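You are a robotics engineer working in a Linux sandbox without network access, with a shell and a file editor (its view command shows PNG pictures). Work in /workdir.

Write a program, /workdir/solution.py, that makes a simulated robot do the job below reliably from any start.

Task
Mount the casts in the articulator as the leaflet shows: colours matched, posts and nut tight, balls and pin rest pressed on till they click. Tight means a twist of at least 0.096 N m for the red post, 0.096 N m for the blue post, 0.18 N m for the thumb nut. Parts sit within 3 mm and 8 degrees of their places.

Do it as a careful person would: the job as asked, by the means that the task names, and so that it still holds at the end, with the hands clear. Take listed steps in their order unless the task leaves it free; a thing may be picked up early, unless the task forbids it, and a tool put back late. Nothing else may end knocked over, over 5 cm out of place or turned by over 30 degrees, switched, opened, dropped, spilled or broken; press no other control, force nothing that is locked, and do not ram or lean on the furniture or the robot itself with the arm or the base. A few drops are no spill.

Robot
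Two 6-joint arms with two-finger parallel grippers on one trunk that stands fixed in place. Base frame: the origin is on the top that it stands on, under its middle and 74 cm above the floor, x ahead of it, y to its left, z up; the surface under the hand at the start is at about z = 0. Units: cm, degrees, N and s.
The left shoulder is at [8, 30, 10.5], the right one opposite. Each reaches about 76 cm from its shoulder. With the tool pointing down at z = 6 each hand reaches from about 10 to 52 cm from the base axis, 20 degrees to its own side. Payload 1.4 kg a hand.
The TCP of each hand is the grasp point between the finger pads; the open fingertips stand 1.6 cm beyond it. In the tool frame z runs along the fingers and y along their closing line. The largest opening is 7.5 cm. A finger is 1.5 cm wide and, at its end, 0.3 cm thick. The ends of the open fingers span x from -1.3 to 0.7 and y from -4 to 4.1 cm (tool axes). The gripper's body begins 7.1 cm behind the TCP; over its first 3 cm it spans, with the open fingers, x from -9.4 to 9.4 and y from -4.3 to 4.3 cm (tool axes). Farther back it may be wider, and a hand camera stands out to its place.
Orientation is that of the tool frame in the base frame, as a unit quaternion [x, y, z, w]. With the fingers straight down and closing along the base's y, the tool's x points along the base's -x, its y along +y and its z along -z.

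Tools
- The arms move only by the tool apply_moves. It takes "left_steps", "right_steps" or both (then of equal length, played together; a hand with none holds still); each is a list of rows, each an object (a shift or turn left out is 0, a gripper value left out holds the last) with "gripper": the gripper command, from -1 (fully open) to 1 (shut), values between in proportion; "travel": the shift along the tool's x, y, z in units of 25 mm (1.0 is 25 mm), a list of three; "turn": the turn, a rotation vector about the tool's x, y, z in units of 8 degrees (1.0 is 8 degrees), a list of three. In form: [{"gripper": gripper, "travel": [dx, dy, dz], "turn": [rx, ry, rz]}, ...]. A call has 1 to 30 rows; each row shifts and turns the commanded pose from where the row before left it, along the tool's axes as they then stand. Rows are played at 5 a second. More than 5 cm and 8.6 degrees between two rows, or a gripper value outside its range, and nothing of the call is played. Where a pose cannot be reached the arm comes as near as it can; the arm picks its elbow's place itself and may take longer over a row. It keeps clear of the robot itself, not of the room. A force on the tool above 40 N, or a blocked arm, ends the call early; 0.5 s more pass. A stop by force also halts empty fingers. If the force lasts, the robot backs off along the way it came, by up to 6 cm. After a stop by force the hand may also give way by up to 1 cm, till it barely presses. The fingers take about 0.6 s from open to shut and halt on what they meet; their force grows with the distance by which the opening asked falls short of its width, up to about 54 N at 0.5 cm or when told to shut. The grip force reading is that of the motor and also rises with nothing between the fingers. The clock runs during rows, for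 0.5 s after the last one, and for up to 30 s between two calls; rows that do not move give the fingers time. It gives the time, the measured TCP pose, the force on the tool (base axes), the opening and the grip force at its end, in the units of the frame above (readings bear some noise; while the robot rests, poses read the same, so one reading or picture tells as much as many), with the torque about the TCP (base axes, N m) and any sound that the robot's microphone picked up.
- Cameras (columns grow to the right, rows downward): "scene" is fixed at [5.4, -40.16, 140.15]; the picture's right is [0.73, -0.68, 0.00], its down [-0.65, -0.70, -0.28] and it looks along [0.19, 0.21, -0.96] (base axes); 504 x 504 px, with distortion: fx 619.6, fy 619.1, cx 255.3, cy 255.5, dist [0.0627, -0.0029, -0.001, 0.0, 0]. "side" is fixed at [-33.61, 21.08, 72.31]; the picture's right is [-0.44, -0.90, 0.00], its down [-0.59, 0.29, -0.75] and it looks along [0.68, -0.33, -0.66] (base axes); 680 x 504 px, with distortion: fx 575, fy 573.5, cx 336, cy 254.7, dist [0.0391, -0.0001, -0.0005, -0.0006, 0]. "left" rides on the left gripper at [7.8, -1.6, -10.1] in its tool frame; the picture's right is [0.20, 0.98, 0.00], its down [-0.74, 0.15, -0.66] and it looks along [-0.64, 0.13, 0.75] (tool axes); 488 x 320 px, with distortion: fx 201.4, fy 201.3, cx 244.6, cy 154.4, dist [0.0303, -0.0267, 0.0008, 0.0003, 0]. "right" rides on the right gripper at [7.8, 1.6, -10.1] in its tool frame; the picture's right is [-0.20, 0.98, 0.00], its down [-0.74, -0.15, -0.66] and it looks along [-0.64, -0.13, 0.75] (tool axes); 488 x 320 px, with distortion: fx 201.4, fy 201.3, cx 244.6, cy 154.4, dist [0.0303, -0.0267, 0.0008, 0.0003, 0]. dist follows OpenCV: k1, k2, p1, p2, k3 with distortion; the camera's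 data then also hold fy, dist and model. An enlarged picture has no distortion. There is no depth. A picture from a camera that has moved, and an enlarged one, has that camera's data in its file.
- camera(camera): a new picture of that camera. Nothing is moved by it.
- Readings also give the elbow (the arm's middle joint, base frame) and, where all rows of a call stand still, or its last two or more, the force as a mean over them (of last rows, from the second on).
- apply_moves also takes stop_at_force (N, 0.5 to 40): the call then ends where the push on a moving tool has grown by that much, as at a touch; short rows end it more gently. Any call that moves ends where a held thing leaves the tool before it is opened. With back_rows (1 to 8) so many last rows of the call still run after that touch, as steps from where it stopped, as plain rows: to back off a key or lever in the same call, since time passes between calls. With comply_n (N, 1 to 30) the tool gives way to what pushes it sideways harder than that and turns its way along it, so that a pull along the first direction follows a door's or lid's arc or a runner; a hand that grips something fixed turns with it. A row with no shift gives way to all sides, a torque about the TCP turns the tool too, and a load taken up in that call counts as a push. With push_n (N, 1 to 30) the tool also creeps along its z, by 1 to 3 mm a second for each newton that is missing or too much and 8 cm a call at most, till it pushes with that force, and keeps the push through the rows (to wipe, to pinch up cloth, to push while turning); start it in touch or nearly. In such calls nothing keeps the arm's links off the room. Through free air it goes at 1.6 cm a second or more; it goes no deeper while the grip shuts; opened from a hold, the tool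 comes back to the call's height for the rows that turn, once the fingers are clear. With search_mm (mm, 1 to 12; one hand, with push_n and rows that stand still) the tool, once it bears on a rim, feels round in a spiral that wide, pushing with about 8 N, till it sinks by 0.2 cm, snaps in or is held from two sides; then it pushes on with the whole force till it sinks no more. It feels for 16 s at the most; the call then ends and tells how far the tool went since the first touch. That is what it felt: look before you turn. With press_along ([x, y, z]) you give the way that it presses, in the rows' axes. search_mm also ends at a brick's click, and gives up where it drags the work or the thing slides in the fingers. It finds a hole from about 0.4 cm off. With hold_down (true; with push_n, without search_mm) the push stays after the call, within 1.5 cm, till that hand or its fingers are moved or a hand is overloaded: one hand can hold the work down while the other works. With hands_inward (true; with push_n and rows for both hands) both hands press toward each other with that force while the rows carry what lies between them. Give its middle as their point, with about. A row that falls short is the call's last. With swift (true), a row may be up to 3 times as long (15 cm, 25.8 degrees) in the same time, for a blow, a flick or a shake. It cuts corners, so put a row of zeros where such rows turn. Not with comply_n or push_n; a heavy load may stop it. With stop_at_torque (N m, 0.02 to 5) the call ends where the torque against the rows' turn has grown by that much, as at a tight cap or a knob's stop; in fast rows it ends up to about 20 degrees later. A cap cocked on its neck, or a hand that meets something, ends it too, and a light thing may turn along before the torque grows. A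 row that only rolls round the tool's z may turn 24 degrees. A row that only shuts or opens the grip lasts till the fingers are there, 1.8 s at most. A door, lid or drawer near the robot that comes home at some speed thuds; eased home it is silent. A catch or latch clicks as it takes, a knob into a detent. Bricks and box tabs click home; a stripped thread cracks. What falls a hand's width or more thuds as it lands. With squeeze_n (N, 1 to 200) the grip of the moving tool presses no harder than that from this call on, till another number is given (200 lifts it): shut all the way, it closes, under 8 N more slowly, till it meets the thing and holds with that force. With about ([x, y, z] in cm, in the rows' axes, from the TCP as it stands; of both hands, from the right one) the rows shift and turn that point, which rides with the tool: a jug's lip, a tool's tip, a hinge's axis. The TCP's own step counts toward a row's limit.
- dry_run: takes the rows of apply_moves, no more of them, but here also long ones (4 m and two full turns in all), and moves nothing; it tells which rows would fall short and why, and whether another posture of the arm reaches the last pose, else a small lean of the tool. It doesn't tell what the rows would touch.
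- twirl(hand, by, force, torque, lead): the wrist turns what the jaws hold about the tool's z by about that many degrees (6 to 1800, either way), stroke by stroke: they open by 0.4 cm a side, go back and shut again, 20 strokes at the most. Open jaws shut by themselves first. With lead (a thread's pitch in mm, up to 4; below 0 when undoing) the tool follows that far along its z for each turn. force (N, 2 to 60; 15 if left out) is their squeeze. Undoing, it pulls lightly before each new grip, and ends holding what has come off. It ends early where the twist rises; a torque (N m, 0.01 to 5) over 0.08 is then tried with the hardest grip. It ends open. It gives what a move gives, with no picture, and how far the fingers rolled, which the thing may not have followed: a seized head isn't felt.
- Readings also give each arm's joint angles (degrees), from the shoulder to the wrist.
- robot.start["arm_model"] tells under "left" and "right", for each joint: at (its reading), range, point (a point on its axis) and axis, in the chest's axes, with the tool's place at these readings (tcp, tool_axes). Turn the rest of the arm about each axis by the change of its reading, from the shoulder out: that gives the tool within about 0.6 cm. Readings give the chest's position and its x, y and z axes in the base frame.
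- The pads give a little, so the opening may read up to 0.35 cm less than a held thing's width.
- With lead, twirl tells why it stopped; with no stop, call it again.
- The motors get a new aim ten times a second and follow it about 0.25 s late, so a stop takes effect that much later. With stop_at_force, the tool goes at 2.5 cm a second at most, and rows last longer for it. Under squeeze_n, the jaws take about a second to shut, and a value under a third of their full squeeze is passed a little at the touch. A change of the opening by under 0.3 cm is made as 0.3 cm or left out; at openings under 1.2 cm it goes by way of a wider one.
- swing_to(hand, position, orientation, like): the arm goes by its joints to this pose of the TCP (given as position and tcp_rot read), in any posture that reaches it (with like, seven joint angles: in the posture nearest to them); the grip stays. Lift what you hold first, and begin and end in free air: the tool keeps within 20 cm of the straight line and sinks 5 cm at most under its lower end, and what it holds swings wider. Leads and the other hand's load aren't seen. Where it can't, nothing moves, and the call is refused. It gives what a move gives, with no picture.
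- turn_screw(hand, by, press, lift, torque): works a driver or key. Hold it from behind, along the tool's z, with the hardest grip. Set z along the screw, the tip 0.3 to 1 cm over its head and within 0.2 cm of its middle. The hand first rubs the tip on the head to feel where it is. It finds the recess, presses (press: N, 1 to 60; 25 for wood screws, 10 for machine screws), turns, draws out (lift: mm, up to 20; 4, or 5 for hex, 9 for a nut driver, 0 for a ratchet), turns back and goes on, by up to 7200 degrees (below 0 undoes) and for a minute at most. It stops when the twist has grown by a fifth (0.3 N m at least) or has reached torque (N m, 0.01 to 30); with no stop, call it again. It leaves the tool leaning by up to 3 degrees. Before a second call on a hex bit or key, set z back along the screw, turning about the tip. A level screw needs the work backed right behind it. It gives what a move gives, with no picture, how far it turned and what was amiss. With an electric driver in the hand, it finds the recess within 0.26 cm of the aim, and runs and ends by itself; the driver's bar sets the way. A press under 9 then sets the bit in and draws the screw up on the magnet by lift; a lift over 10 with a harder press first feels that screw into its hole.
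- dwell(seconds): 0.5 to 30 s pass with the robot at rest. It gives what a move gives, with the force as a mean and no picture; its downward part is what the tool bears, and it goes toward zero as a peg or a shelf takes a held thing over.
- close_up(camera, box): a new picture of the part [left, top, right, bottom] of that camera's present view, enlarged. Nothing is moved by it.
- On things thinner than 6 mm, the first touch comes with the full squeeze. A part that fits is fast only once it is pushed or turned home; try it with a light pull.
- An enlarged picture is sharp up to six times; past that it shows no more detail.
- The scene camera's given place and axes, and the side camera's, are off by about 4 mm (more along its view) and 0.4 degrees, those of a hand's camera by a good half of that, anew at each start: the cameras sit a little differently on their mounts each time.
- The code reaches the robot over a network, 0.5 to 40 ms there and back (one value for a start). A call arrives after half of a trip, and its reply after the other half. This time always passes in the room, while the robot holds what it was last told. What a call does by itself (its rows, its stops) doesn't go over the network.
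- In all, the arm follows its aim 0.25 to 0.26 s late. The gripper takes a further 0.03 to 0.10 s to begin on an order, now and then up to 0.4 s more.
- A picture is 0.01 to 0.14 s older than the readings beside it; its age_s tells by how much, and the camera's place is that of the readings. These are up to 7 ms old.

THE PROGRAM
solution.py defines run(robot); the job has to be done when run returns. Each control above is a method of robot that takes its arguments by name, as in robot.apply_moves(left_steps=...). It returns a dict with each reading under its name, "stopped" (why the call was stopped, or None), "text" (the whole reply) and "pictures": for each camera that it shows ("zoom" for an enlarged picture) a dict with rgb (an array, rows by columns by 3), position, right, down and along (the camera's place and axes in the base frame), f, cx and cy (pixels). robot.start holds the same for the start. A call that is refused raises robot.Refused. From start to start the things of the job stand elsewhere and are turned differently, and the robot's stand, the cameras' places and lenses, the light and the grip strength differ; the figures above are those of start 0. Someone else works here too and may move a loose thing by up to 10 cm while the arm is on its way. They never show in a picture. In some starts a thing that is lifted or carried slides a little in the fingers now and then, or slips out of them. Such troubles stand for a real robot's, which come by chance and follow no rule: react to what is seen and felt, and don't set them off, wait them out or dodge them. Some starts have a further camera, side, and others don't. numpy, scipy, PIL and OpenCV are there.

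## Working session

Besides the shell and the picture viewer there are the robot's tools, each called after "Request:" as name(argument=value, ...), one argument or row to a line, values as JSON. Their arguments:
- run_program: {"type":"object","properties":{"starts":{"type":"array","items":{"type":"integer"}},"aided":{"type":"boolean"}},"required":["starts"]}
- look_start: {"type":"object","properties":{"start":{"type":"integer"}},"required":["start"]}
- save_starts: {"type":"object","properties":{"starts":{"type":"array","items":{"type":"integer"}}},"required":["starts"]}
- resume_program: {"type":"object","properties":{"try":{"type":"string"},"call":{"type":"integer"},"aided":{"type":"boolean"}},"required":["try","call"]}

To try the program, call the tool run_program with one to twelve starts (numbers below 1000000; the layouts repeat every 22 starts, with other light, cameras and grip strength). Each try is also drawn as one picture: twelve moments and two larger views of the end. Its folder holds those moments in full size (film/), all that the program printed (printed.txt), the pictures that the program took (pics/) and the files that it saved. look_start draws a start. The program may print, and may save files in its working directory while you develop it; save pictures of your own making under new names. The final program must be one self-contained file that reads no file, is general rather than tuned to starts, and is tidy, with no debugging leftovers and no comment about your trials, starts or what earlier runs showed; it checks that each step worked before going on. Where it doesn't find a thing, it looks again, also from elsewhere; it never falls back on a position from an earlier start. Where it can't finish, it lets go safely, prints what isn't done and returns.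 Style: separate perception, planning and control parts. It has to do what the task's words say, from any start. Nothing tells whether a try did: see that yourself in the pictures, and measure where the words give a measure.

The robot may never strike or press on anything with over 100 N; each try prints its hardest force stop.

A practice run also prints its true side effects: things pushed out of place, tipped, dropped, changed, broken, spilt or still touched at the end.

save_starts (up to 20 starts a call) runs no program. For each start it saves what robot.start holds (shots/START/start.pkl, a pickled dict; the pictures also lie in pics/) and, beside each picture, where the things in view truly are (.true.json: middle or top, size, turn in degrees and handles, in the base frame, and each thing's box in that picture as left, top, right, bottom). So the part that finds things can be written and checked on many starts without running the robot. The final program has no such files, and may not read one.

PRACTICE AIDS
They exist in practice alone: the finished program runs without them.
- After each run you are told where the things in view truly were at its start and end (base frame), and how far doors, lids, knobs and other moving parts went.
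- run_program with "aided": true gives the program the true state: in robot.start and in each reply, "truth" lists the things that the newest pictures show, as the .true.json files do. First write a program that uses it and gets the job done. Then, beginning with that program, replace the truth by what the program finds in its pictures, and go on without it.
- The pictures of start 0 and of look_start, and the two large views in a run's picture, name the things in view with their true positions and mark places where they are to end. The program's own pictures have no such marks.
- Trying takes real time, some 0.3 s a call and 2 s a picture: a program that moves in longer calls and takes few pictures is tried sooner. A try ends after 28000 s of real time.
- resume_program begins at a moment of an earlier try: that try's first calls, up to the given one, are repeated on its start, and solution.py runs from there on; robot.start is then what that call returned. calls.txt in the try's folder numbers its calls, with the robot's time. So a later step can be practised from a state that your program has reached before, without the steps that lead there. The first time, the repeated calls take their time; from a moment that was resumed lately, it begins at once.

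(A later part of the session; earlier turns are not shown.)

```bash
cd /workdir && cat src/c_xfinder.py
```

```text
# ======================================================================================
# Perception: finding things on the table
# ======================================================================================

# Logarithms of red over green, of blue over green and of brightness, each against the table's: means, deviations.
COLOURS = {
    "table": ((0, 0.01, -0.1), (0.045, 0.055, 0.45)),
    "white": ((-0.135, 0.14, 0.68), (0.05, 0.055, 0.42)),
    "grey": ((-0.13, 0.145, 0.35), (0.06, 0.06, 0.48)),
    "black": ((-0.11, 0.14, -0.52), (0.07, 0.08, 0.42)),
    "slate": ((-0.3, 0.28, 0.1), (0.08, 0.08, 0.4)),
    "red": ((0.7, 0.12, -0.15), (0.3, 0.11, 0.5)),
    "orange": ((0.38, -0.43, 0.07), (0.1, 0.16, 0.35)),
    "yellow": ((-0.04, -0.22, 0.3), (0.045, 0.08, 0.35)),
    "green": ((-0.75, -0.26, -0.08), (0.22, 0.1, 0.35)),
    "blue": ((-0.5, 0.58, -0.06), (0.22, 0.18, 0.4)),
}
DRAB = np.isin(list(COLOURS), ("white", "grey", "black", "slate"))
WORKSPACE = np.array([(-12.0, -66.0), (92.0, 70.0)])
TABLE_MIDDLE = np.array([(8.0, -22.0), (44.0, 32.0)])
GLANCES = np.vstack([Z, unit(level(circle(0.55)[::5], 1))])


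def shades(rgb):
    logs = np.log(rgb + 6)
    return np.stack([logs[..., 0] - logs[..., 1], logs[..., 2] - logs[..., 1], logs.mean(-1)], -1)


def colour_maps(shade, leniency=1.0):
    """How well each colour fits each pixel's shade, against the colour that fits it best."""
    means, deviations = np.float32(list(COLOURS.values())).transpose(1, 0, 2)
    deviations[1:] *= leniency
    likely = np.array([(1 + (((shade - m) / d) ** 2).sum(-1) / 6) ** -4.5 for m, d in zip(means, deviations)])
    return likely / (0.8 * likely.max(0) + 0.2 * likely + 0.004)


def commonest_shade(samples, start):
    """The middle of the crowd of shades whose hue is near that of start."""
    for width in (0.1, 0.06):
        start = np.average(samples, 0, np.exp(-(norm((samples - start)[:, :2]) / width) ** 2) + 1e-9)
    return start


@dataclass
class Probes:
    """Points in and around a thing that show the same colour from most directions above it."""
    points: np.ndarray
    colours: np.ndarray
    weights: np.ndarray
    size: float

    def core(self):
        """The indices of the innermost probes of each of the thing's own colours."""
        order = np.argsort(norm(self.points[:, :2]))
        return np.concatenate([order[self.colours[order] == k][:2] for k in np.unique(self.colours) if k])


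def make_probes(parts, blur):
    """Probes for shapes at poses (shape, pose) that stand together on the table, for a picture with this blur (cm)."""
    corners = np.vstack([carry(T, shape.corners) for shape, T in parts])
    size = norm(corners[:, :2]).max()
    random, border = np.random.default_rng(0), 0.9 + 0.1 * size
    inner = np.vstack([carry(T, random.dirichlet(np.full(len(s.corners), 2 / len(s.corners)), 150) @ s.corners)
                       for shape, T in parts for s in shape.solids]
                      + [carry(T, level(random.dirichlet(np.ones(len(m.outline)), 20) @ m.outline, m.z))
                         for shape, T in parts for m in shape.marks])
    edges = np.vstack([carry(T, shape.points) for shape, T in parts])
    edges = random.choice(edges[edges[:, 2] < 12], 400)
    around = edges + level(circle(border), 0)[random.integers(ROUND, size=len(edges))] * random.uniform(0.5, 1, (len(edges), 1))
    points, seen = np.vstack([inner, around]), []
    for glance, aside in zip(np.vstack([GLANCES] * 2), level(circle(blur + 0.02 * size), 0)[::2]):
        eye = 150 * glance
        ends = points + aside
        ends = eye + (ends - eye) * eye[2] / (eye[2] - ends[:, 2:])
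        shares, colours = zip(*(shape.colours_seen(point(inverse(T), eye), carry(inverse(T), ends)) for shape, T in parts))
        seen.append(np.where(np.isfinite(shares).any(0), np.array(colours)[np.argmin(shares, 0), np.arange(len(ends))], "table"))
    chosen, colours, weights = [], [], []
    for k, colour in enumerate(COLOURS):
        steady = (np.array(seen) == colour).mean(0)
        fine = np.flatnonzero(steady > 0.8)
        picks = spread_evenly(points[fine], size + (26 if colour == "table" else 14), 2 * blur + 0.04 * size)
        chosen += fine[picks].tolist()
        colours += [k] * len(picks)
        weights += [max(len(picks), 1) ** -0.6] * len(picks)
    return Probes(points[chosen], np.array(colours), np.array(weights) / sum(weights), size)


def spread_evenly(points, count, apart):
    """The indices of up to so many points that lie as far apart as can be."""
    picks, away = [], np.full(len(points), np.inf)
    while len(picks) < count and away.max(initial=0) > apart:
        picks.append(int(away.argmax()))
        away = np.minimum(away, norm(points - points[picks[-1]]))
    return picks


class View:
    """A picture as maps of how well each colour fits, with the robot's arms left blank."""
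    BLANK = 0.4

    def __init__(self, picture, where, arms, table=None, lenient=False):
        self.picture, self.back = picture, inverse(where)
        self.covered, core = (np.any([self._silhouette(*arm, size) for arm in arms], 0) for size in (1.2, 0.6))
        shade = shades(cv2.GaussianBlur(picture.rgb, (0, 0), 0.6))
        if table is None:
            spots = level(grid_of(TABLE_MIDDLE, 1.0), 0)
            spots = spots[self.shows(spots)]
            samples = shade[self._pixels(spots)[:2]] if len(spots) > 100 else shade[::3, ::3].reshape(-1, 3)
            self.table = commonest_shade(samples, np.median(samples, 0))
        else:
            self.table = commonest_shade(shade[::3, ::3].reshape(-1, 3), table)
        shade = (shade - self.table).astype(np.float32)
        self.maps = colour_maps(shade)
        self.drab = self.maps[~DRAB].max(0) < 0.5
        if lenient:
            self.maps[1:] = np.maximum(self.maps, colour_maps(shade, 1.8))[1:]
        patches = cv2.connectedComponents((self.covered & self.drab).astype(np.uint8), connectivity=4)[1]
        self.maps[:, np.isin(patches, np.unique(patches[core & self.drab]))] = self.BLANK

    def _patch(self, corners, margin=0.0):
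        """The pixels that a convex body with these corners in the camera's frame covers, with a margin in cm."""
        mask = np.zeros(self.picture.rgb.shape[:2], np.uint8)
        if corners[:, 2].min() > 1:
            pixels = self.picture.project(corners[:, None] + level(circle(margin)[::3], 0)).reshape(-1, 2)
            cv2.fillConvexPoly(mask, cv2.convexHull(pixels.round().astype(np.int32)), 1)
        return mask > 0

    def _silhouette(self, shape, T, size):
        """The pixels that a part of the robot covers, with its balls at this share of their size."""
        if not isinstance(shape, Blob):
            return np.any([self._patch(carry(T, solid.corners)) for solid in shape.solids], 0)
        mask, centres = np.zeros(self.picture.rgb.shape[:2], np.uint8), carry(T, shape.balls[:, :3])
        for pixel, depth, radius in zip(self.picture.project(centres), centres[:, 2], size * shape.balls[:, 3]):
            if depth > 2 * radius:
                cv2.circle(mask, pixel.astype(int).tolist(), int(self.picture.focal * radius / depth), 1, -1)
        return mask > 0

    def hide(self, name, T):
        """Make background of a thing that is at the pose T in the room; what lies on it in another colour stays."""
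        shape, T = SHAPES[name], self.back @ T
        pieces = [(s.corners, s.colour) for s in shape.solids] + [(level(m.outline, m.z), m.colour) for m in shape.marks]
        for corners, colour in pieces:
            self.covered |= self._patch(carry(T, corners))
            patch = self._patch(carry(T, corners), 0.3)
            if name in SCENERY:
                patch |= self._patch(carry(T, corners), 1.5) & self.drab
            else:
                patch &= (self.maps[list(COLOURS).index(colour)] > 0.2) | self.drab
            self.maps[:, patch] = self.BLANK
            self.maps[0, patch] = 0.8

    def _pixels(self, points):
        seen = carry(self.back.astype(np.float32), points.astype(np.float32))
        pixels = self.picture.project(seen)
        columns, rows = np.moveaxis(np.round(pixels).clip(0, self.picture.size - 1).astype(int), -1, 0)
        return rows, columns, self.picture.inside(pixels, 0) & (seen[..., 2] > 2)

    def fitness(self, points, colours):
        """How well these colours fit at points of the room."""
        rows, columns, inside = self._pixels(points)
        return np.where(inside, self.maps[colours, rows, columns], self.BLANK)

    def score(self, probes, spots, yaw):
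        """How well a thing fits at each spot (x, y) with this yaw."""
        return self.fitness(level(spots, 0)[:, None] + probes.points @ rot(yaw * Z).T, probes.colours) @ probes.weights

    def by_colour(self, probes, row):
        """How well each of a thing's own colours fits where a row (score, x, y, yaw) puts it, and all of them."""
        fitness, own = self.fitness(carry(flat_pose(*row[1:]), probes.points), probes.colours), probes.colours > 0
        each = [fitness[probes.colours == k].mean() for k in np.unique(probes.colours[own])]
        return np.array(each), np.average(fitness[own], weights=probes.weights[own])

    def shows(self, points):
        """Whether points of the room are sure to be in plain view."""
        rows, columns, inside = self._pixels(points)
        return inside & ~self.covered[rows, columns]

    def contrast(self, inner, outer):
        """How much the colours differ, on the whole, between the points of each pair of sets in the room."""
        logs = np.log(cv2.GaussianBlur(self.picture.rgb, (0, 0), 1.5) + 6)
        change = norm(logs[self._pixels(inner)[:2]] - logs[self._pixels(outer)[:2]])
        return np.where(self.shows(inner) & self.shows(outer), (change / 0.4).clip(0, 1), self.BLANK).mean(-1)

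    def suspects(self, probes, spots, yaws):
        """How well a thing fits at the likelier of these spots: rows of score, x, y and yaw, the best first."""
        places, core = level(spots, 0)[:, None], probes.core()
        places = places[self.fitness(places + probes.points[core] * Z, probes.colours[core]).max(1) > self.BLANK - 0.02]
        if len(places) > 1500:
            places = places[(self.fitness(places + level(circle(probes.size + 2)[::4], 0), 0) > 0.6).sum(1) > 1]
        rows, own = [], probes.weights * (probes.colours > 0)
        for yaw in yaws:
            fitness = self.fitness(places + probes.points @ rot(yaw * Z).T, probes.colours)
            seen = fitness @ own > 0.52 * own.sum()
            rows.append(np.c_[fitness[seen] @ probes.weights, places[seen, 0, :2], np.full(seen.sum(), yaw)])
        rows = np.vstack(rows)
        return rows[np.argsort(-rows[:, 0])[:20000]]


class Area:
    """A convex part of the ground plan."""

    def __init__(self, points):
        hull = ConvexHull(points[:, :2])
        self.corners, self.sides = level(hull.points[hull.vertices], 0), hull.equations

    def depth(self, points):
        """How far points lie inside."""
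        return -(points[..., :2] @ self.sides[:, :2].T + self.sides[:, 2]).max(-1)


def bare_table(view):
    """The spots at which a view shows wide stretches of table."""
    spots = level(grid_of([(-90, -90), (90, 90)], 1.0), 0).reshape(180, 180, 3)
    bare = cv2.erode((view.fitness(spots, 0) > 0.7).astype(np.uint8), np.ones((3, 3)))
    patches = cv2.connectedComponents(bare, connectivity=4)[1]
    return spots[(np.bincount(patches.ravel())[patches] > 150) & (bare > 0)]


def grid_of(bounds, step):
    return np.stack(np.meshgrid(*(np.arange(low, high, step) for low, high in np.transpose(bounds))), -1).reshape(-1, 2)


def distinct(rows, count, apart, turned_by=np.inf):
    """The first few rows (score, x, y, yaw) that differ by a distance or a turn."""
    out = []
    while len(rows) and len(out) < count:
        out.append(rows[0])
        rows = rows[(norm(rows[:, 1:3] - rows[0, 1:3]) > apart) | (np.abs(wrap(rows[:, 3] - rows[0, 3])) > turned_by)]
    return out


class Finder:
    """Searches whole pictures for things by their colours, and makes sure of each by its edges in a closer view."""
    SPOTS = level(grid_of(WORKSPACE, 2.0), 0)

    def __init__(self, belief, eyes):
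        self.belief, self.eyes = belief, eyes
        self.promise, self.explained = np.ones(len(self.SPOTS)), np.zeros(len(self.SPOTS), bool)
        self.last_seen, self.shunned, self.lenient = {}, [], False
        self.table = Area(np.array([np.zeros(3)] + [hand.chain.foot for hand in belief.hands.values()]))
        for name in SHAPES:
            belief.lose(name)
        for name in IN_BOARD:
            self.put_in_board(name)

    def put_in_board(self, name):
        self.belief.put(name, "board", IN_BOARD[name], spread((0.1, 0.1, 0.05), (0.7, 0.7, 0)))

    def family(self, name):
        """A thing and what rides on it."""
        return [name] + [n for n in SHAPES if self.belief.frames[n].parent == name]

    def probes(self, name, stance, blur):
        return make_probes([(SHAPES[n], stance @ self.belief.relative(n, name)[0]) for n in self.family(name)], blur)

    def loose(self):
        """The things that ride on nothing, the largest first."""
        return sorted((n for n in SHAPES if self.belief.frames[n].parent is None), key=lambda n: -SHAPES[n].radius)

    def smaller(self, name):
        return self.loose()[self.loose().index(name) + 1:]

    def view(self, picture, camera, shown, table=None):
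        """A view in which all things but those shown are hidden; a whole picture needs no shade of the table."""
        view = View(picture, self.belief.pose(f"{camera} camera"), self.eyes.arms_in(camera), table, self.lenient)
        if camera == "scene" and table is None:
            self.table = Area(np.vstack([self.table.corners, bare_table(view)]))
        for name in self.belief.known(SHAPES):
            if not any(name in self.family(one) for one in shown):
                view.hide(name, self.belief.pose(name))
        return view

    def around(self, spots, width):
        """Weights for all spots that fall off with the distance from each of these."""
        return np.exp(-(norm((self.SPOTS - spots[..., None, :])[..., :2]) / width) ** 2)

    def lose(self, name):
        """Give up a thing's place; the search for it will begin around there."""
        if self.belief.known([name]):
            self.last_seen[name] = point(self.belief.pose(name), SHAPES[name].centre)
            self.promise = self.promise.clip(1) + 50 * self.around(self.last_seen[name], 10)
        self.belief.lose(name)

    def shun(self, name):
        """Search for a thing elsewhere from now on, as what is in its place may only look like it."""
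        self.shunned.append((name, point(self.belief.pose(name), SHAPES[name].centre)))

    def relent(self):
        """Search anew in shunned places too, or else with the colours taken less strictly; False if that is so already."""
        changes = bool(self.shunned) or not self.lenient
        self.lenient, self.shunned, self.promise = self.lenient or not self.shunned, [], self.promise.clip(1)
        return changes

    def unexplained(self, spots):
        """How much of the table around each spot has never been seen bare, or under a known thing."""
        return self.around(spots, 10) @ (~self.explained & (self.table.depth(self.SPOTS) > 2))

    def next_spot(self):
        """The spot on the table around which a look promises the most."""
        spots = self.SPOTS[self.table.depth(self.SPOTS) > -4]
        spots = spots[(spots[:, :2] % 4 == 0).all(1)] if len(spots) > 100 else spots
        spot = spots[(self.around(spots, 7) @ (self.promise * (self.table.depth(self.SPOTS) > -8))).argmax()]
        self.promise *= 1 - 0.9 * self.around(spot, 9)
        return spot

    def search(self, camera, names, bounds=WORKSPACE):
        """Look for things in all that a camera sees of the ground within bounds; returns those that stay lost.

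        A piece of a thing can pass for a smaller one, so the larger ones have the first claim.
        """
        names = set(names)
        overview = self.view(self.eyes.whole_picture(camera), camera, self.loose())
        near = norm(self.SPOTS - inverse(overview.back)[:3, 3]) < (np.inf if camera == "scene" else 45)
        self.promise[overview.shows(self.SPOTS) & near] *= 0.6
        for name in self.loose():
            if name in names and self.seek(overview, camera, name, bounds):
                overview.back = inverse(self.belief.pose(f"{camera} camera"))
                names.update(n for n in self.belief.known(self.smaller(name))
                             if (self.heights_under(n, [name]) > 0.1).mean() > 0.4)
            for n in self.belief.known(self.family(name)):
                overview.hide(n, self.belief.pose(n))
        self.explained |= near & (overview.fitness(self.SPOTS, 0) > 0.6)
        return [name for name in self.loose() if name in names and not self.belief.known([name])]

    def seek(self, overview, camera, name, bounds):
        """Whether a thing is at one of the spots that look the most like it in a view."""
        if name in IN_BOARD and self.stands_in_board(overview, camera, name):
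            return True
        suspects, shunned = [], np.reshape([spot[:2] for one, spot in self.shunned if one == name], (-1, 1, 2))
        for stance in stances(name):
            probes = self.probes(name, stance, 0.3)
            spots = grid_of(bounds, 0.35 + 0.06 * probes.size)
            spots = spots[(self.table.depth(spots) > -12) & (norm(spots - shunned) > probes.size + 3).all(0)]
            rows = overview.suspects(probes, spots, yaws_for(probes.size, 1.0))
            if name == "leaflet":
                return self.seek_leaflet(overview, camera, stance, rows[rows[:, 0] > 0.55])
            suspects += [(row, stance) for row in distinct(rows, 3, probes.size) if row[0] > 0.6]
        last = self.last_seen.get(name, np.full(3, np.inf))
        suspects.sort(key=lambda suspect: -suspect[0][0] - 0.15 * (norm(suspect[0][1:3] - last[:2]) < 12))
        if any(self.confirm(camera, name, stance, row, overview.table) for row, stance in suspects[:5]):
            return True
        self.belief.lose(name)
        for row, _ in suspects[:1 * (camera == "scene" and name not in SCENERY)]:
            self.promise += 50 * (row[0] - 0.6) * self.around(level(row[None, 1:3], 0)[0], 3)
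        return False

    def stands_in_board(self, view, camera, name):
        self.put_in_board(name)
        if self.belief.known([name]) and shows(view.picture, SHAPES[name], view.back @ self.belief.pose(name)):
            fit = self.eyes.look(camera, [name])[name]
            if fit.match > SURE_MATCH - 0.15 * self.lenient and fit.length > 5:
                return True
        self.belief.lose(name)
        return False

    def seek_leaflet(self, view, camera, stance, rows):
        """The leaflet stands on the table and faces the robot. Its print can pass for its edges, so all its rim counts."""
        def places(rows):
            return pose(level(rows[:, 1:3], 0), rot(rows[:, 3:] * Z)) @ stance

        def ranked(rows, width):
            outlines = (level(inset(SHEET, by), 0) for by in (width, -width))
            rims = (np.linspace(corners, np.roll(corners, 1, 0), 13)[1:-1].reshape(-1, 3) for corners in outlines)
            return rows[np.argsort(-rows[:, 0] - view.contrast(*(carry(places(rows), rim) for rim in rims)))]

        feet, fronts, fits = places(rows)[:, :3, 3], places(rows)[:, :3, 2], []
        rows = rows[(self.table.depth(feet) > 5) & ((unit(feet) * fronts).sum(1) < -0.25)]
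        for row in distinct(ranked(rows, 1.1), 6, 3, 6 * DEG):
            near = row + self.eyes.random.normal(0, (0, 1.2, 1.2, 3 * DEG), (2000, 4))
            self.suppose(camera, "leaflet", stance, ranked(near, 0.6)[0])
            fits.append(self.eyes.fit(view.picture, camera, ["leaflet"])["leaflet"])
        self.belief.lose("leaflet")
        best = max((fit for fit in fits if fit.length > 60 and fit.match > 0.66), key=lambda fit: fit.match, default=None)
        if best:
            self.belief.put("leaflet", None, self.belief.pose(f"{camera} camera") @ best.pose, spread(0.5, 1))
        return bool(best)

    def heights_under(self, name, others):
        """How high other things, with what rides on them, stand under the inner part of a thing."""
        shape = SHAPES[name]
        ends = carry(self.belief.pose(name), np.vstack([0.8 * shape.corners + 0.2 * shape.centre, shape.centre])) * (1, 1, 0)
        eye, shares = ends[-1] + 100 * Z, np.ones(len(ends))
        for other in self.belief.known(n for one in others if one not in SCENERY for n in self.family(one)):
            back = inverse(self.belief.pose(other))
            if norm(point(back, ends[-1])) < 25:
                shares = np.minimum(shares, SHAPES[other].colours_seen(point(back, eye), carry(back, ends))[0])
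        return 100 * (1 - shares)

    def suppose(self, camera, name, stance, row):
        """Believe a thing to rest where a row (score, x, y, yaw) from a camera's picture says, maybe on another."""
        size, frame, T = SHAPES[name].radius, f"{camera} camera", flat_pose(*row[1:]) @ stance
        self.belief.put(name, None, T, spread(0.5, 2) if name in SCENERY else spread(0.01, 0.1))
        heights = self.heights_under(name, set(self.loose()) - {name, *self.smaller(name)})
        if name in SEATS and 0.5 < heights.max() < 2.5:
            eye = self.belief.pose(frame)[:3, 3]
            lift = (eye - T[:3, 3]) / eye[2] * heights[heights > 0.1].mean() * min(2 * (heights > 0.1).mean(), 1)
            self.belief.put(name, None, shifted(T, lift), spread(0.4, 6))
        self.belief.stir(name, 10, np.clip(16 / size, 5, 12) * (name not in ROUND_PARTS or lies(stance)))
        T = self.belief.relative(name, frame)[0]
        sight = unit(inverse(T)[:3, 3])
        across = (np.eye(3) - np.outer(sight, sight)) / (0.15 + 0.05 * size) ** 2
        self.belief.absorb([(name, frame, T, block_diag(across, np.zeros((3, 3))), np.zeros(6))])

    def confirm(self, camera, name, stance, row, table):
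        """Take a closer look at a suspect; where it is the thing, the belief learns its place."""
        family, probes = self.family(name), self.probes(name, stance, 0.06)
        self.suppose(camera, name, stance, row)
        picture = self.eyes.picture(camera, np.vstack([carry(self.belief.pose(n), SHAPES[n].corners) for n in family]), 3.0)
        view, reach = self.view(picture, camera, [name, *self.smaller(name)], table), 1 + 0.1 * probes.size
        rows = view.suspects(probes, grid_of([row[1:3] - reach, row[1:3] + reach], reach / 10), yaws_for(probes.size, 0.2))
        tried = []
        for row in distinct(rows, 1 if name in ROUND_PARTS and not lies(stance) else 5, np.inf, 25 * DEG):
            each, own = view.by_colour(probes, row)
            if row[0] > max(rows[0, 0] - 0.1, 0.66) and own > 0.62 and ("plate" not in name or each.min() > 0.45):
                self.suppose(camera, name, stance, row)
                fits = self.eyes.fit(picture, camera, family)
                match = np.average([fits[n].match for n in family], weights=[fits[n].length + 1e-6 for n in family])
                shown = fits[name].good and sum(fits[n].length for n in family) > 1.5 * SHAPES[name].radius
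                if shown and match > max(0.45, 1.35 - row[0]) or "ball" in name and row[0] > 0.78:
                    tried.append((match + row[0], row, fits))
                if match > 0.7:
                    break
        if tried:
            _, row, fits = max(tried, key=lambda t: t[0])
            self.suppose(camera, name, stance, row)
            self.eyes.absorb(camera, fits, name)
        return bool(tried)

    def check_dip(self, camera, name):
        """A ball on its side mostly lies level, but may have dipped onto its head: believe what matches better."""
        T = self.belief.pose(name)
        picture = self.eyes.picture(camera, carry(T, SHAPES[name].corners), 1.2)

        def suppose(dipped):
            lying = lying_pose(name, *point(T, SHAPES[name].centre)[:2], np.arctan2(T[1, 2], T[0, 2]), 17 * dipped)
            self.belief.put(name, None, lying @ flat_pose(0, 0, yaw_of(inverse(lying) @ T)), spread(0.01, 0.1))
            self.belief.stir(name, 0.25, 4)

        tried = []
        for dipped in (False, True):
            suppose(dipped)
            fits = self.eyes.fit(picture, camera, [name])
            tried.append((fits[name].match - 0.05 * dipped, fits))
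        fits = max(tried, key=lambda t: t[0])[1]
        suppose((self.belief.pose(f"{camera} camera") @ fits[name].pose)[2, 2] < -np.sin(9 * DEG))
        self.eyes.absorb(camera, fits, name)

    def gone(self, camera, names):
        """Those of the things that a camera should see in their places, but doesn't."""
        view = self.view(self.eyes.whole_picture(camera), camera, names)
        missing = []
        for name in names:
            T = self.belief.pose(name)
            middle = point(T, SHAPES[name].centre) * (1, 1, 0)
            probes = self.probes(name, shifted(T, -middle), 0.3)
            spots = middle[:2] + grid_of([(-0.6, -0.6), (0.7, 0.7)], 0.3)
            each, _ = view.by_colour(probes, np.r_[0, spots[view.score(probes, spots, 0).argmax()], 0])
            bare = view.fitness(middle + probes.points[probes.colours > 0], 0).mean()
            if view.shows(middle + probes.points).mean() > 0.8 and each.max() < 0.55 and bare > 0.3:
                if not self.eyes.look(camera, [name])[name].good:
                    missing.append(name)
        return missing


def yaws_for(size, step):
    """Yaws between which the far end of a thing of this size moves by about a step."""
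    return np.linspace(0, 2 * np.pi, int(np.clip(2 * np.pi * size / step, 16, 90)), endpoint=False)
```

```bash
cd /workdir && sed -n 1,330p src/h_skills.py
```

```text
# ======================================================================================
# Control: taking, placing, screwing and pressing
# ======================================================================================

PITCH, HARDEST = 0.1, 200
WRIST_FRICTION = 0.08
STACK = "lower cast", "wax bite", "upper cast", "orange plate"
LOOKOUTS = 16
TIP = (0, 0, 1.55)
PECKS = 10


class Hunt:
    """Where a part goes on, counted from where it seems to; each miss makes a spot less likely.

    A camera is least sure of the distance, so the doubt is widest along its line of sight.
    """
    SPOTS = level(grid_of([(-0.6, -0.6), (0.61, 0.61)], 0.03), 0)

    def __init__(self, sight):
        sight = unit(sight) * (1, 1, 0)
        along, across = self.SPOTS @ unit(sight), self.SPOTS @ np.cross(Z, unit(sight))
        self.odds = np.exp(-(((along + 0.025) / (0.13 + 0.14 * sight @ sight)) ** 2 + (across / 0.12) ** 2) / 2)

    def near(self, spots, width=0.09):
        return np.exp(-(norm(self.SPOTS - spots) / width) ** 2 / 2)

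    def best(self):
        return self.SPOTS[(self.near(self.SPOTS[:, None]) @ self.odds).argmax()]

    def missed(self, *spots):
        for spot in spots:
            self.odds *= 1 - 0.7 * self.near(spot)


class Bench:
    """The robot at its table, with the skills that the job is made of."""

    def __init__(self, robot):
        self.belief = Belief()
        for side in SIDES:
            chain = Chain(robot.start["arm_model"][side], np.array(robot.start["chest position"]))
            self.belief.add_hand(side, chain, robot.start)
        self.eyes = Eyes(robot, self.belief)
        self.finder = Finder(self.belief, self.eyes)
        self.planner = Planner(self.belief, self.finder)
        self.arms = {side: Arm(robot, side, self.belief, self.eyes, self.planner.guards[side]) for side in SIDES}
        self.calibrated, self.turned, self.leg, self.base_slid = set(), {}, None, False
        self.doubts = collections.Counter()

    def go(self, arm, joints, opening=None):
        if joints is None:
            raise Trouble(f"the {arm.side} arm does not reach there")
        for name in self.planner.held(arm.side):
            self.belief.sag(name, 0.07)
        arm.travel(self.planner.route(arm.side, joints, max(arm.opening, opening or 0)), opening)
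        for name in self.planner.held(arm.side):
            self.belief.sag(name, 0.07)
            self.loosen_in_hand(name, (0.02, 0.005, 0.02), (0.1, 0.5, 0.1))

    def go_over(self, arm, T, height, opening=None):
        """Go to well over a pose, and at least to a little over this height above it."""
        self.go(arm, self.planner.over(arm.side, T, height + np.array([2.5, 1.5, 0.8]), opening or arm.opening), opening)
        if T[2, 3] < 7:
            self.look_round(arm)

    def look_round(self, arm):
        """Before a hand goes down among loose things, make sure that none of them has been moved."""
        near = [n for n in self.belief.known(self.finder.loose()) if norm((self.belief.pose(n) - arm.pose)[:2, 3]) < 24]
        for camera in ("scene", arm.side):
            for name in self.finder.gone(camera, near):
                raise Unseen(name)

    def park(self, arm, posture):
        if norm(arm.hand.joints - posture) > 5 * DEG:
            self.go(arm, posture)

    def use(self, side):
        """Get one arm ready for work: the other one out of its way, and its own errors measured."""
        arm = self.arms[side]
        other = SIDES[side == "left"]
        self.park(self.arms[other], self.planner.parked(other))
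        self.planner.working = side
        if side not in self.calibrated and self.belief.known(["base"]):
            self.calibrate(arm)
        return arm

    def calibrate(self, arm):
        for roll in (0, 60, -60):
            joints = self.planner.viewpoint(arm.side, point(self.belief.pose("base"), SHAPES["base"].centre), roll)
            if joints is not None:
                self.go(arm, joints, FULL_OPENING)
                self.eyes.see_fingers(arm.side)
                if not self.eyes.look(arm.side, ["base"])["base"].good and not roll:
                    raise Unseen("base")
        self.calibrated.add(arm.side)

    def lookouts(self):
        """Move the arms from one posture to the next; yields the camera that each one gives a new view.

        While it isn't known where the leaflet stands, the hands keep above its height.
        """
        yield "scene"
        if self.planner.working:
            yield self.planner.working
        for swings in ((0, 0), (-30, -30), (45, -30), (-30, 45)):
            for swing, side in sorted(zip(swings, SIDES)):
                home = PARKINGS[0] if self.belief.known(["leaflet"]) else RAISED
                posture = home + np.eye(6)[0] * swing * DEG
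                with contextlib.suppress(Trouble):
                    self.park(self.arms[side], posture if self.planner.keeps_in(side, posture) else home)
            yield "scene"

    def look_down_on(self, spot, distance):
        """Bring the camera of the hand that gets there best over a spot, or near it; returns that camera."""
        inward = unit(level(TABLE_MIDDLE, 0).mean(0) - spot) * (1, 1, 0)
        sides = sorted(SIDES, key=lambda side: abs(norm(self.arms[side].chain.foot - spot) - 30))
        for aim, side in itertools.product(spot + np.outer((0, 0.5, 1), distance * inward), sides):
            if self.planner.viewpoint(side, aim, 0, distance) is not None:
                opening = None if self.planner.held(side) else FULL_OPENING
                self.go(self.use(side), self.planner.viewpoint(side, aim, 0, distance), opening)
                return side
        raise Trouble("no hand gets a view there")

    def search(self, names):
        """Look from one place after the other till things are found; returns those that stay lost."""
        for camera in self.lookouts():
            names = self.finder.search(camera, names)
            if not names:
                return names
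        for _ in range(LOOKOUTS):
            if set(names) - set(SCENERY[1:]):
                with contextlib.suppress(Trouble):
                    names = self.finder.search(self.look_down_on(self.finder.next_spot(), 18), names)
        return names

    def find(self, names):
        """Search for things anew, and ever less strictly, till all but scenery are found."""
        for name in names:
            self.finder.lose(name)
        while set(names := self.search(names)) - set(SCENERY):
            if not self.finder.relent():
                raise Trouble(f"not found: {', '.join(names)}")

    def loosen_in_hand(self, name, shift, turn):
        """Allow for a slide of a held part, given along the tool's axes."""
        back = adjoint(inverse(self.belief.frames[name].pose))
        self.belief.loosen(name, back @ spread(shift, turn) @ back.T)

    def sight(self, camera, name):
        """Look at a part that is to be taken; where it does not plainly match, search around there, in the end elsewhere."""
        fit, T = self.eyes.look(camera, [name])[name], self.belief.pose(name)
        if fit.match < SURE_MATCH and self.belief.frames[name].parent is None:
            self.doubts[name] += 1
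            if self.doubts[name] % 4 == 3:
                self.finder.shun(name)
                raise Unseen(name)
            if name not in self.finder.search(camera, [name], T[:2, 3] + np.array([(-10, -10), (10, 10)])):
                gaps = [gap(self.belief.pose(name), T @ turn) for turn in alike(name, T)]
                if min(distance + 5 * angle for distance, angle in gaps) > 2:
                    raise Trouble(f"the {name} lies otherwise than was thought")
                return
            self.rest_on_table(name, T, T)
            fit = self.eyes.look(camera, [name])[name]
        if not fit.good:
            raise Unseen(name)

    def reach_for(self, arm, name, grip, lift):
        """Bring the open fingers around a part, looking at it on the way."""
        def aim(height=0.0):
            return shifted(grip.on(self.belief.pose(name)), height * Z)

        over = self.corners(name)[:, 2].max() - carry(aim(), PAD)[:, 2].min()
        above = self.planner.eased(arm.side, aim(over + 2.5))
        aside = None if above is None else self.planner.aside(arm.side, above, grip.opening)
        if aside is not None:
            self.go(arm, aside, grip.opening)
            self.eyes.look(arm.side, [name])
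        self.go_over(arm, aim(), over, grip.opening)
        self.sight(arm.side, name)
        arm.settle(aim(max(min(lift, over + 0.4), 0.6)), within=(0.3, 0.5), tries=3, pace=1.5)
        self.eyes.look(arm.side, [name])
        if "ball" in name and lies(self.belief.pose(name)):
            self.finder.check_dip(arm.side, name)
        arm.settle(aim(), within=(0.12, 0.1))
        self.eyes.look(arm.side, [name])
        arm.settle(aim(), within=(0.15, 0.12))

    def take(self, arm, step, grip):
        name = step.name
        lift = step.entry + 0.7 if self.belief.frames[name].parent == "base" else step.lift
        self.reach_for(arm, name, grip, lift)
        swing = gap(grip.on(self.belief.pose(name)), self.belief.pose(name) @ grip.pose)[1] / DEG
        arm.fingers(0, squeeze_n=step.squeeze)
        if swing > 5:
            arm.call("dwell", seconds=0.5)
        if abs(arm.opening - grip.width) > 0.65:
            raise Trouble(f"the fingers missed the {name}")
        del self.doubts[name]
        self.belief.hang(name, arm.side)
        self.loosen_in_hand(name, (0.04, 0.15, 0.03), (1.5, 0.7, 3.0))
        if swing > 5:
            self.belief.put(name, arm.side, inverse(grip.pose), spread(0.1, swing / 3))
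        arm.glide(shifted(arm.pose, lift * Z))
        self.belief.sag(name, 0.07)
        self.eyes.look(arm.side, [name])
        if arm.opening < grip.width - 0.7:
            raise Trouble(f"the {name} slid out of the fingers")
        if name in IN_BOARD:
            self.rise(arm, 2.5)

    def tool_for(self, name, T):
        """Where the hand has to be for the part that it holds to be at T."""
        return T @ inverse(self.belief.frames[name].pose)

    def watch(self, arm, name, onto, wide=False):
        """Look at a held part and at what it goes onto."""
        foot = self.belief.pose(name)[:3, 3]
        around = foot + level(circle(10.0 if wide else 3.0), -min(foot[2], 5.0 if wide else 1.5))
        return self.eyes.look(arm.side, [name, *onto], np.vstack([self.corners(name), around]))

    def watch_base(self, arm, step):
        """Take a wide look at a held part over its seat, and make sure that the articulator is still there."""
        fits = self.watch(arm, step.name, step.onto, wide=True)
        in_view = [fits[name] for name in self.finder.family("base") if name in fits and fits[name].length > 5]
        if in_view and not any(fit.good for fit in in_view):
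            raise Unseen("base")

    def corners(self, name):
        return carry(self.belief.pose(name), SHAPES[name].corners)

    def hold_at(self, arm, name, T, within=0.06, tries=3):
        arm.settle(self.tool_for(name, T), self.belief.frames[name].pose[:3, 3], (within, 0.15), tries)

    def line_up(self, arm, name, onto, goal, height):
        """Hold a part that high over its goal, till the cameras agree."""
        for attempt in range(4):
            self.hold_at(arm, name, shifted(goal(), height * Z))
            self.watch(arm, name, onto)
            if attempt == 0:
                self.eyes.look("scene", [name, *onto], np.vstack([self.corners(name), self.corners("base")]))
            miss = step_of(inverse(goal()) @ self.belief.pose(name))
            if norm(miss[:2]) < 0.08 and norm(miss[3:]) < 1.2 * DEG:
                return

    def height(self, name, goal):
        return self.belief.pose(name)[2, 3] - goal()[2, 3]

    def sink(self, arm, step, goal, aside):
        """Lower a part under a light push till it stops."""
        name, stalls = step.name, 0
        height = self.height(name, goal)
        while height > step.rest + 0.1:
            inside = height < step.entry - 0.3
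            here = (self.belief.pose(name)[:3, 3] - goal()[:3, 3]) * (1, 1, 0)
            stride = (0.5 if stalls else 1.5) if inside else max(height - step.entry, 0) + 0.5
            target = (here / 2 if inside else aside) + max(height - stride, step.rest - 0.3) * Z
            arm.glide(self.tool_for(name, shifted(goal(), target)), 0.3, learn=False)
            self.loosen_in_hand(name, 0.02, 0.5)
            self.watch(arm, name, step.onto)
            before, height = height, self.height(name, goal)
            stalls = stalls + 1 if height > before - 0.1 else 0
            held_up = height > target[2] + 0.3 and abs(height - step.entry) < 0.2
            if held_up or stalls > (2 if inside and height > step.rest + step.leeway else 0):
                break

    def push_on(self, arm, step, goal, aside):
        """Push a part that has stopped on a bevel, a little harder each time; returns whether it is on."""
        name = step.name
        stall = height = self.height(name, goal)
        T, foot = self.tool_for(name, shifted(goal(), aside + (stall - 0.1) * Z)), self.belief.frames[name].pose[:3, 3]
        for force in range(3, step.push + 1, 3):
            if step.rest + 0.25 < height < step.bevel:
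                arm.bear_down(T, foot, force)
                self.loosen_in_hand(name, 0.02, 0.5)
                self.watch(arm, name, step.onto)
                height = self.height(name, goal)
        if height != stall:
            arm.relax()
        return height < max(step.rest + step.leeway, min(stall, step.entry + 0.2) - 0.35)

    def lower(self, arm, step, goal):
        """Line a held part up over its goal and lower it; where it lands on a rim, try around that spot."""
        name = step.name
        self.go_over(arm, self.tool_for(name, goal()), step.entry)
        self.watch_base(arm, step)
        arm.glide(self.tool_for(name, shifted(goal(), (step.entry + 0.7) * Z)))
        self.watch_base(arm, step)
        hunt = Hunt((self.belief.pose(name) - self.belief.pose(f"{arm.side} camera"))[:3, 3])
        for _ in range(PECKS):
            aside = hunt.best()
            self.line_up(arm, name, step.onto, lambda: shifted(goal(), aside), step.entry + 0.3)
            self.sink(arm, step, goal, aside)
            if self.push_on(arm, step, goal, aside):
                return
            hunt.missed(aside, (self.belief.pose(name)[:3, 3] - goal()[:3, 3]) * (1, 1, 0))
            arm.glide(shifted(arm.pose, (step.entry + 0.4 - self.height(name, goal)) * Z), learn=False)
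        raise Trouble(f"the {name} does not go on")

    def set_down(self, arm, name, T):
        """Stand or lay a held part on the table."""
        self.go_over(arm, self.tool_for(name, T), 0)
        self.watch(arm, name, ())
        self.hold_at(arm, name, shifted(T, 0.8 * Z), 0.2, 2)
        for depth in (0.1, 0.45, 0.8, 1.15):
            before = arm.pose[2, 3]
            arm.glide(self.tool_for(name, shifted(T, -depth * Z)), 0.3, learn=False)
            if depth > 0.1 and arm.pose[2, 3] > before - 0.18:
                break
        landed = shifted(self.belief.pose(name), -self.height(name, lambda: T) * Z)
        upward = np.r_[landed[2, :3], 0, 0, 0]
        self.belief.absorb([(name, None, landed, np.outer(upward, upward) / 0.1 ** 2, np.zeros(6))])

    def let_go(self, arm, name, grip, parent, T):
        """Open the fingers, so that the part comes to rest at the height and the lean of the pose T."""
        belief = self.belief
        arm.fingers(grip.opening)
        belief.hang(name, parent)
        fall = max(belief.pose(name)[2, 3] - T[2, 3], 0)
        belief.frames[name].pose = shifted(belief.frames[name].pose, -fall * Z)
        belief.loosen(name, spread((0.1, 0.1, 0.06 + fall / 2), (1.5, 1.5, 2.0 * (name not in ROUND_PARTS))))
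        self.rise_off(arm, name)

    def rise_off(self, arm, name):
        self.rise(arm, self.corners(name)[:, 2].max() - carry(arm.pose, PAD)[:, 2].min() + 1.0)

    def rise(self, arm, height):
        joints = self.planner.eased(arm.side, shifted(arm.pose, height * Z))
        with contextlib.suppress(Halted):
            arm.glide(shifted(arm.pose, height * Z) if joints is None else arm.hand.true_pose(joints))
```

```bash
cd /workdir && sed -n 330,590p src/h_skills.py
```

```text
            arm.glide(shifted(arm.pose, height * Z) if joints is None else arm.hand.true_pose(joints))

    def seat(self, step):
        """Where a part belongs: on what it goes onto, as that truly stands."""
        base, under = self.belief.pose("base"), step.onto[0]
        foot = np.add(step.seat, step.entry * Z)
        astray = point(self.belief.pose(under) @ inverse(SEATS[under]), foot) - point(base, foot)
        if under in ROUND_PARTS:
            astray = point(self.belief.pose(under), (0, 0, foot[2] - SEATS[under][2, 3])) - point(base, foot)
        return shifted(base @ SEATS[step.name], astray * (1, 1, 0))

    def rest_on_table(self, name, T, like):
        """Believe a part to be about at T, with the height and the lean of the pose like."""
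        T = pose((*T[:2, 3], like[2, 3]), rot(yaw_of(T @ inverse(like)) * Z) @ like[:3, :3])
        self.belief.put(name, None, T, spread(0.01, 0.1))
        self.belief.stir(name, 0.3, 3)

    def leave(self, name, leg):
        """Put a held part down on the table."""
        arm = self.use(leg.side)
        self.set_down(arm, name, leg.goal)
        self.let_go(arm, name, leg.grip, None, leg.goal)
        self.rest_on_table(name, self.belief.pose(name), leg.goal)
        self.eyes.look(arm.side, [name])

    def slide_base(self, leg):
        arm = self.use(leg.side)
        self.reach_for(arm, "base", leg.grip, 1.5)
        arm.fingers(0, squeeze_n=40)
        self.belief.hang("base", arm.side)
        self.base_slid = True
        try:
            arm.settle(self.tool_for("base", shifted(leg.goal, 0.1 * Z)), within=(0.4, 0.4), tries=2, pace=0.5)
        finally:
            self.let_go(arm, "base", leg.grip, None, leg.goal)
            self.rest_on_table("base", self.belief.pose("base"), leg.goal)
            self.eyes.look(arm.side, ["base"])

    def inspect(self, name):
        """Take a near look at a loose part."""
        self.sight(self.look_down_on(point(self.belief.pose(name), SHAPES[name].centre), 10), name)

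    def fetch(self, step):
        """Get a part into a grip in which it can go to its seat."""
        for _ in range(4):
            leg = self.planner.next_leg(step, self.seat(step))
            if leg is None:
                self.inspect(step.name)
                raise Trouble(f"no hand can bring the {step.name} to its place")
            self.leg = leg
            self.take(self.use(leg.side), step, leg.grip)
            if leg.last:
                return
            self.leave(step.name, leg)
        raise Trouble(f"no good grip on the {step.name}")

    def place(self, step):
        """Put the held part on its seat, and make sure that it is there."""
        name, arm = step.name, self.use(self.leg.side)
        for one in self.arms.values():
            one.clicked = False
        turn = flat_pose(0, 0, yaw_of(inverse(self.seat(step)) @ self.leg.goal))
        if name not in ROUND_PARTS:
            turn = min(alike(name, np.eye(4)), key=lambda one: gap(one, turn)[1])
        self.lower(arm, step, lambda: self.seat(step) @ turn)
        self.let_go(arm, name, self.leg.grip, "base", shifted(self.seat(step), step.rest * Z))
        self.check_seated(arm, step)

    def astray(self, step):
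        """How far a part is off its seat: sideways, in height and by its turn."""
        T = inverse(self.seat(step)) @ self.belief.pose(step.name)
        turns = [flat_pose(0, 0, yaw_of(T))] if step.name in ROUND_PARTS else alike(step.name, T)
        return norm(T[:2, 3]), T[2, 3], min(gap(T, turn)[1] for turn in turns)

    def views_of(self, arm, name):
        """Yields cameras that see a thing, the hand's from one side after the other."""
        yield arm.side
        yield "scene"
        for roll in (0, 60, -60):
            joints = self.planner.viewpoint(arm.side, point(self.belief.pose(name), SHAPES[name].centre), roll)
            if joints is not None:
                self.go(arm, joints)
                yield arm.side

    def check_seated(self, arm, step):
        name, match = step.name, 0
        for camera in self.views_of(arm, name):
            fit = self.eyes.look(camera, [name, *step.onto], self.corners(name))[name]
            match = max(match, fit.match * (fit.length > 1))
            if fit.good:
                break
        if match < 0.33:
            raise Unseen(name)
        aside, height, turn = self.astray(step)
        if aside > 0.4 or height > step.rest + 0.4 or turn > 8 * DEG:
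            raise Trouble(f"the {name} does not sit right")
        self.bed_in(step, step.rest)

    def bed_in(self, step, height):
        """Take in that a part stands upright over its seat, at this height."""
        T = shifted(self.seat(step), height * Z)
        T = T @ flat_pose(0, 0, yaw_of(inverse(T) @ self.belief.pose(step.name)))
        self.belief.insist(step.name, "base", inverse(self.belief.pose("base")) @ T, 0.08, (0.7, 0.7, 90))

    def click_on(self, step):
        if not any(arm.clicked for arm in self.arms.values()):
            self.press(step)
        self.belief.loosen(step.name, spread((0, 0, 0.3), 0))
        self.bed_in(step, 0)

    def press(self, step):
        """Press a part down with the fingertips, harder and harder till it clicks."""
        name = step.name
        way = self.planner.somehow(lambda: self.planner.approach(name, PRESSES[name]))
        if way is None:
            raise Trouble(f"no hand can press the {name}")
        side, grip = way
        arm = self.use(side)

        def aim(height):
            return shifted(self.belief.pose(name) @ grip.pose, height * Z)

        self.go_over(arm, aim(0), 0, grip.opening)
        self.eyes.look(side, [name, *step.onto], self.corners(name))
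        for height in (0.5, 0.3):
            arm.settle(aim(height), TIP, (0.1, 0.15), 3)
            self.eyes.look(side, [name, *step.onto], self.corners(name))
        with contextlib.suppress(Trouble):
            for force in range(0, 37, 4):
                arm.bear_down(aim(-0.2), TIP, force)
                if arm.clicked:
                    break
        arm.regain_aim()
        self.rise(arm, 2.5)
        if not arm.clicked:
            raise Trouble(f"the {name} did not click")


class Screwing:
    """One hand at work on a part that sits on its thread. Angles count clockwise."""

    def __init__(self, bench, step):
        self.bench, self.belief, self.step, self.name = bench, bench.belief, step, step.name
        way = bench.planner.somehow(lambda: bench.planner.sweep(self.name, self.thread(), SCREW_GRIPS[self.name]))
        if way is None:
            raise Trouble(f"no hand can turn the {self.name}")
        side, self.grip, self.reach = way
        self.arm, self.friction = bench.use(side), WRIST_FRICTION
        bench.turned.setdefault(self.name, 0.0)

    @property
    def to_go(self):
        return self.step.turns * TURN - self.bench.turned[self.name]

    def thread(self):
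        """The pose of the part, with the base's axes."""
        return pose(self.belief.pose(self.name)[:3, 3], self.belief.pose("base")[:3, :3])

    def come(self):
        grip = replace(self.grip, pose=inverse(self.belief.pose(self.name)) @ self.thread() @ self.grip.pose)
        self.bench.reach_for(self.arm, self.name, grip, 0.6)

    def clamp(self, squeeze):
        self.arm.fingers(0, squeeze_n=squeeze)
        if abs(self.arm.opening - self.grip.width) > 0.6:
            raise Unseen(self.name)

    def turn(self, start, end, sunk=-0.02, push=0.0):
        if start != end:
            angles = np.linspace(start, end, int(abs(end - start) / (8 * DEG)) + 2)
            spiral = pose(np.outer(angles * PITCH / TURN + sunk, -Z), rot(np.outer(angles, -Z)))
            self.arm.trace(self.thread() @ spiral @ self.grip.pose, push)

    def stroke(self, start, end, squeeze=HARDEST, push=0.0):
        """Grip at one angle, turn to another, let go and return; gives the twist met."""
        bench, arm, step = self.bench, self.arm, self.step
        self.turn(0, start)
        self.clamp(squeeze)
        self.turn(start, end, 0.08 * (end > start), push)
        twist = arm.twist
        bench.turned[self.name] += end - start
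        if push > 0:
            arm.relax()
        arm.fingers(self.grip.opening)
        self.turn(end, 0)
        self.belief.loosen(self.name, spread((0.02, 0.02, 0.08), (0.2, 0.2, 0)))
        self.belief.stir("base", 0.05, 0.5)
        bench.watch(arm, self.name, step.onto)
        bench.bed_in(step, step.rest * max(self.to_go / (step.turns * TURN), 0))
        arm.settle(self.thread() @ self.grip.pose, within=(0.15, 0.15), tries=2)
        return twist

    def run_down(self):
        """Turn the part to just short of its seat, and learn what twist the wrist reads by its own friction."""
        angle = self.to_go - 0.25 * TURN
        count = int(np.ceil(angle / self.reach))
        self.friction = np.median([self.stroke(0, angle / count, 20) for _ in range(count)] or [self.friction])

    def tighten(self, push=0.0):
        """Turn with the hardest grip till the twist has risen enough twice."""
        tight = 0
        while tight < 2 and self.to_go > -3 * TURN:
            twist = self.stroke(0, min(self.reach, max(self.to_go + 45 * DEG, 50 * DEG)), push=push)
            tight += twist - self.friction > self.step.twist
        self.bench.turned[self.name] = self.step.turns * TURN
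        if not tight:
            raise Trouble(f"the {self.name} does not get tight")

    def run(self):
        self.come()
        self.run_down()
        self.tighten()
        self.bench.rise_off(self.arm, self.name)


class StackScrewing(Screwing):
    """Screws the nut on, which drags the loose stack of casts round with it and shifts it in its play."""

    def stack_yaw(self):
        for name in STACK:
            self.belief.stir(name, 0.1, 7)
        for camera in (self.arm.side, "scene"):
            self.bench.eyes.look(camera, ["upper cast", "upper arm", self.name], self.bench.corners("upper cast"))
        return yaw_of(self.belief.relative("upper cast", "base")[0])

    def tighten(self, push=14.0):
        """Turning the nut back drags the stack back, and a push holds it there while the nut is turned home."""
        yaw = self.stack_yaw()
        for _ in range(3):
            for _ in range(5):
                if yaw > 0:
                    break
                self.stroke(min(45 * DEG - 6 * yaw, self.reach), 0, push=-2.0)
                yaw = self.stack_yaw()
            super().tighten(push if yaw < 5.5 * DEG else push / 3)
            yaw = self.stack_yaw()
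            if abs(yaw) < 4.5 * DEG:
                return
            self.stroke(min(90 * DEG, self.reach), 0)
            yaw = self.stack_yaw()
        super().tighten(push)

    def off_centre(self):
        names = ["upper arm", "beam", "base", self.name]
        for name in (*STACK, "upper arm", self.name):
            self.belief.stir(name, 0.15, 1)
        for camera in self.bench.views_of(self.arm, self.name):
            self.bench.eyes.look(camera, names)
        return (self.belief.pose("upper arm") - self.belief.pose("base") @ SEATS["upper arm"])[:3, 3] * (1, 1, 0)

    def run(self):
        super().run()
        for _ in range(3):
            off = self.off_centre()
            if norm(off) < 0.12:
                return
            self.come()
            self.clamp(20)
            self.arm.settle(shifted(self.arm.pose, -off), within=(0.05, 0.2), tries=3)
            self.arm.fingers(self.grip.opening)
            self.bench.rise_off(self.arm, self.name)
```

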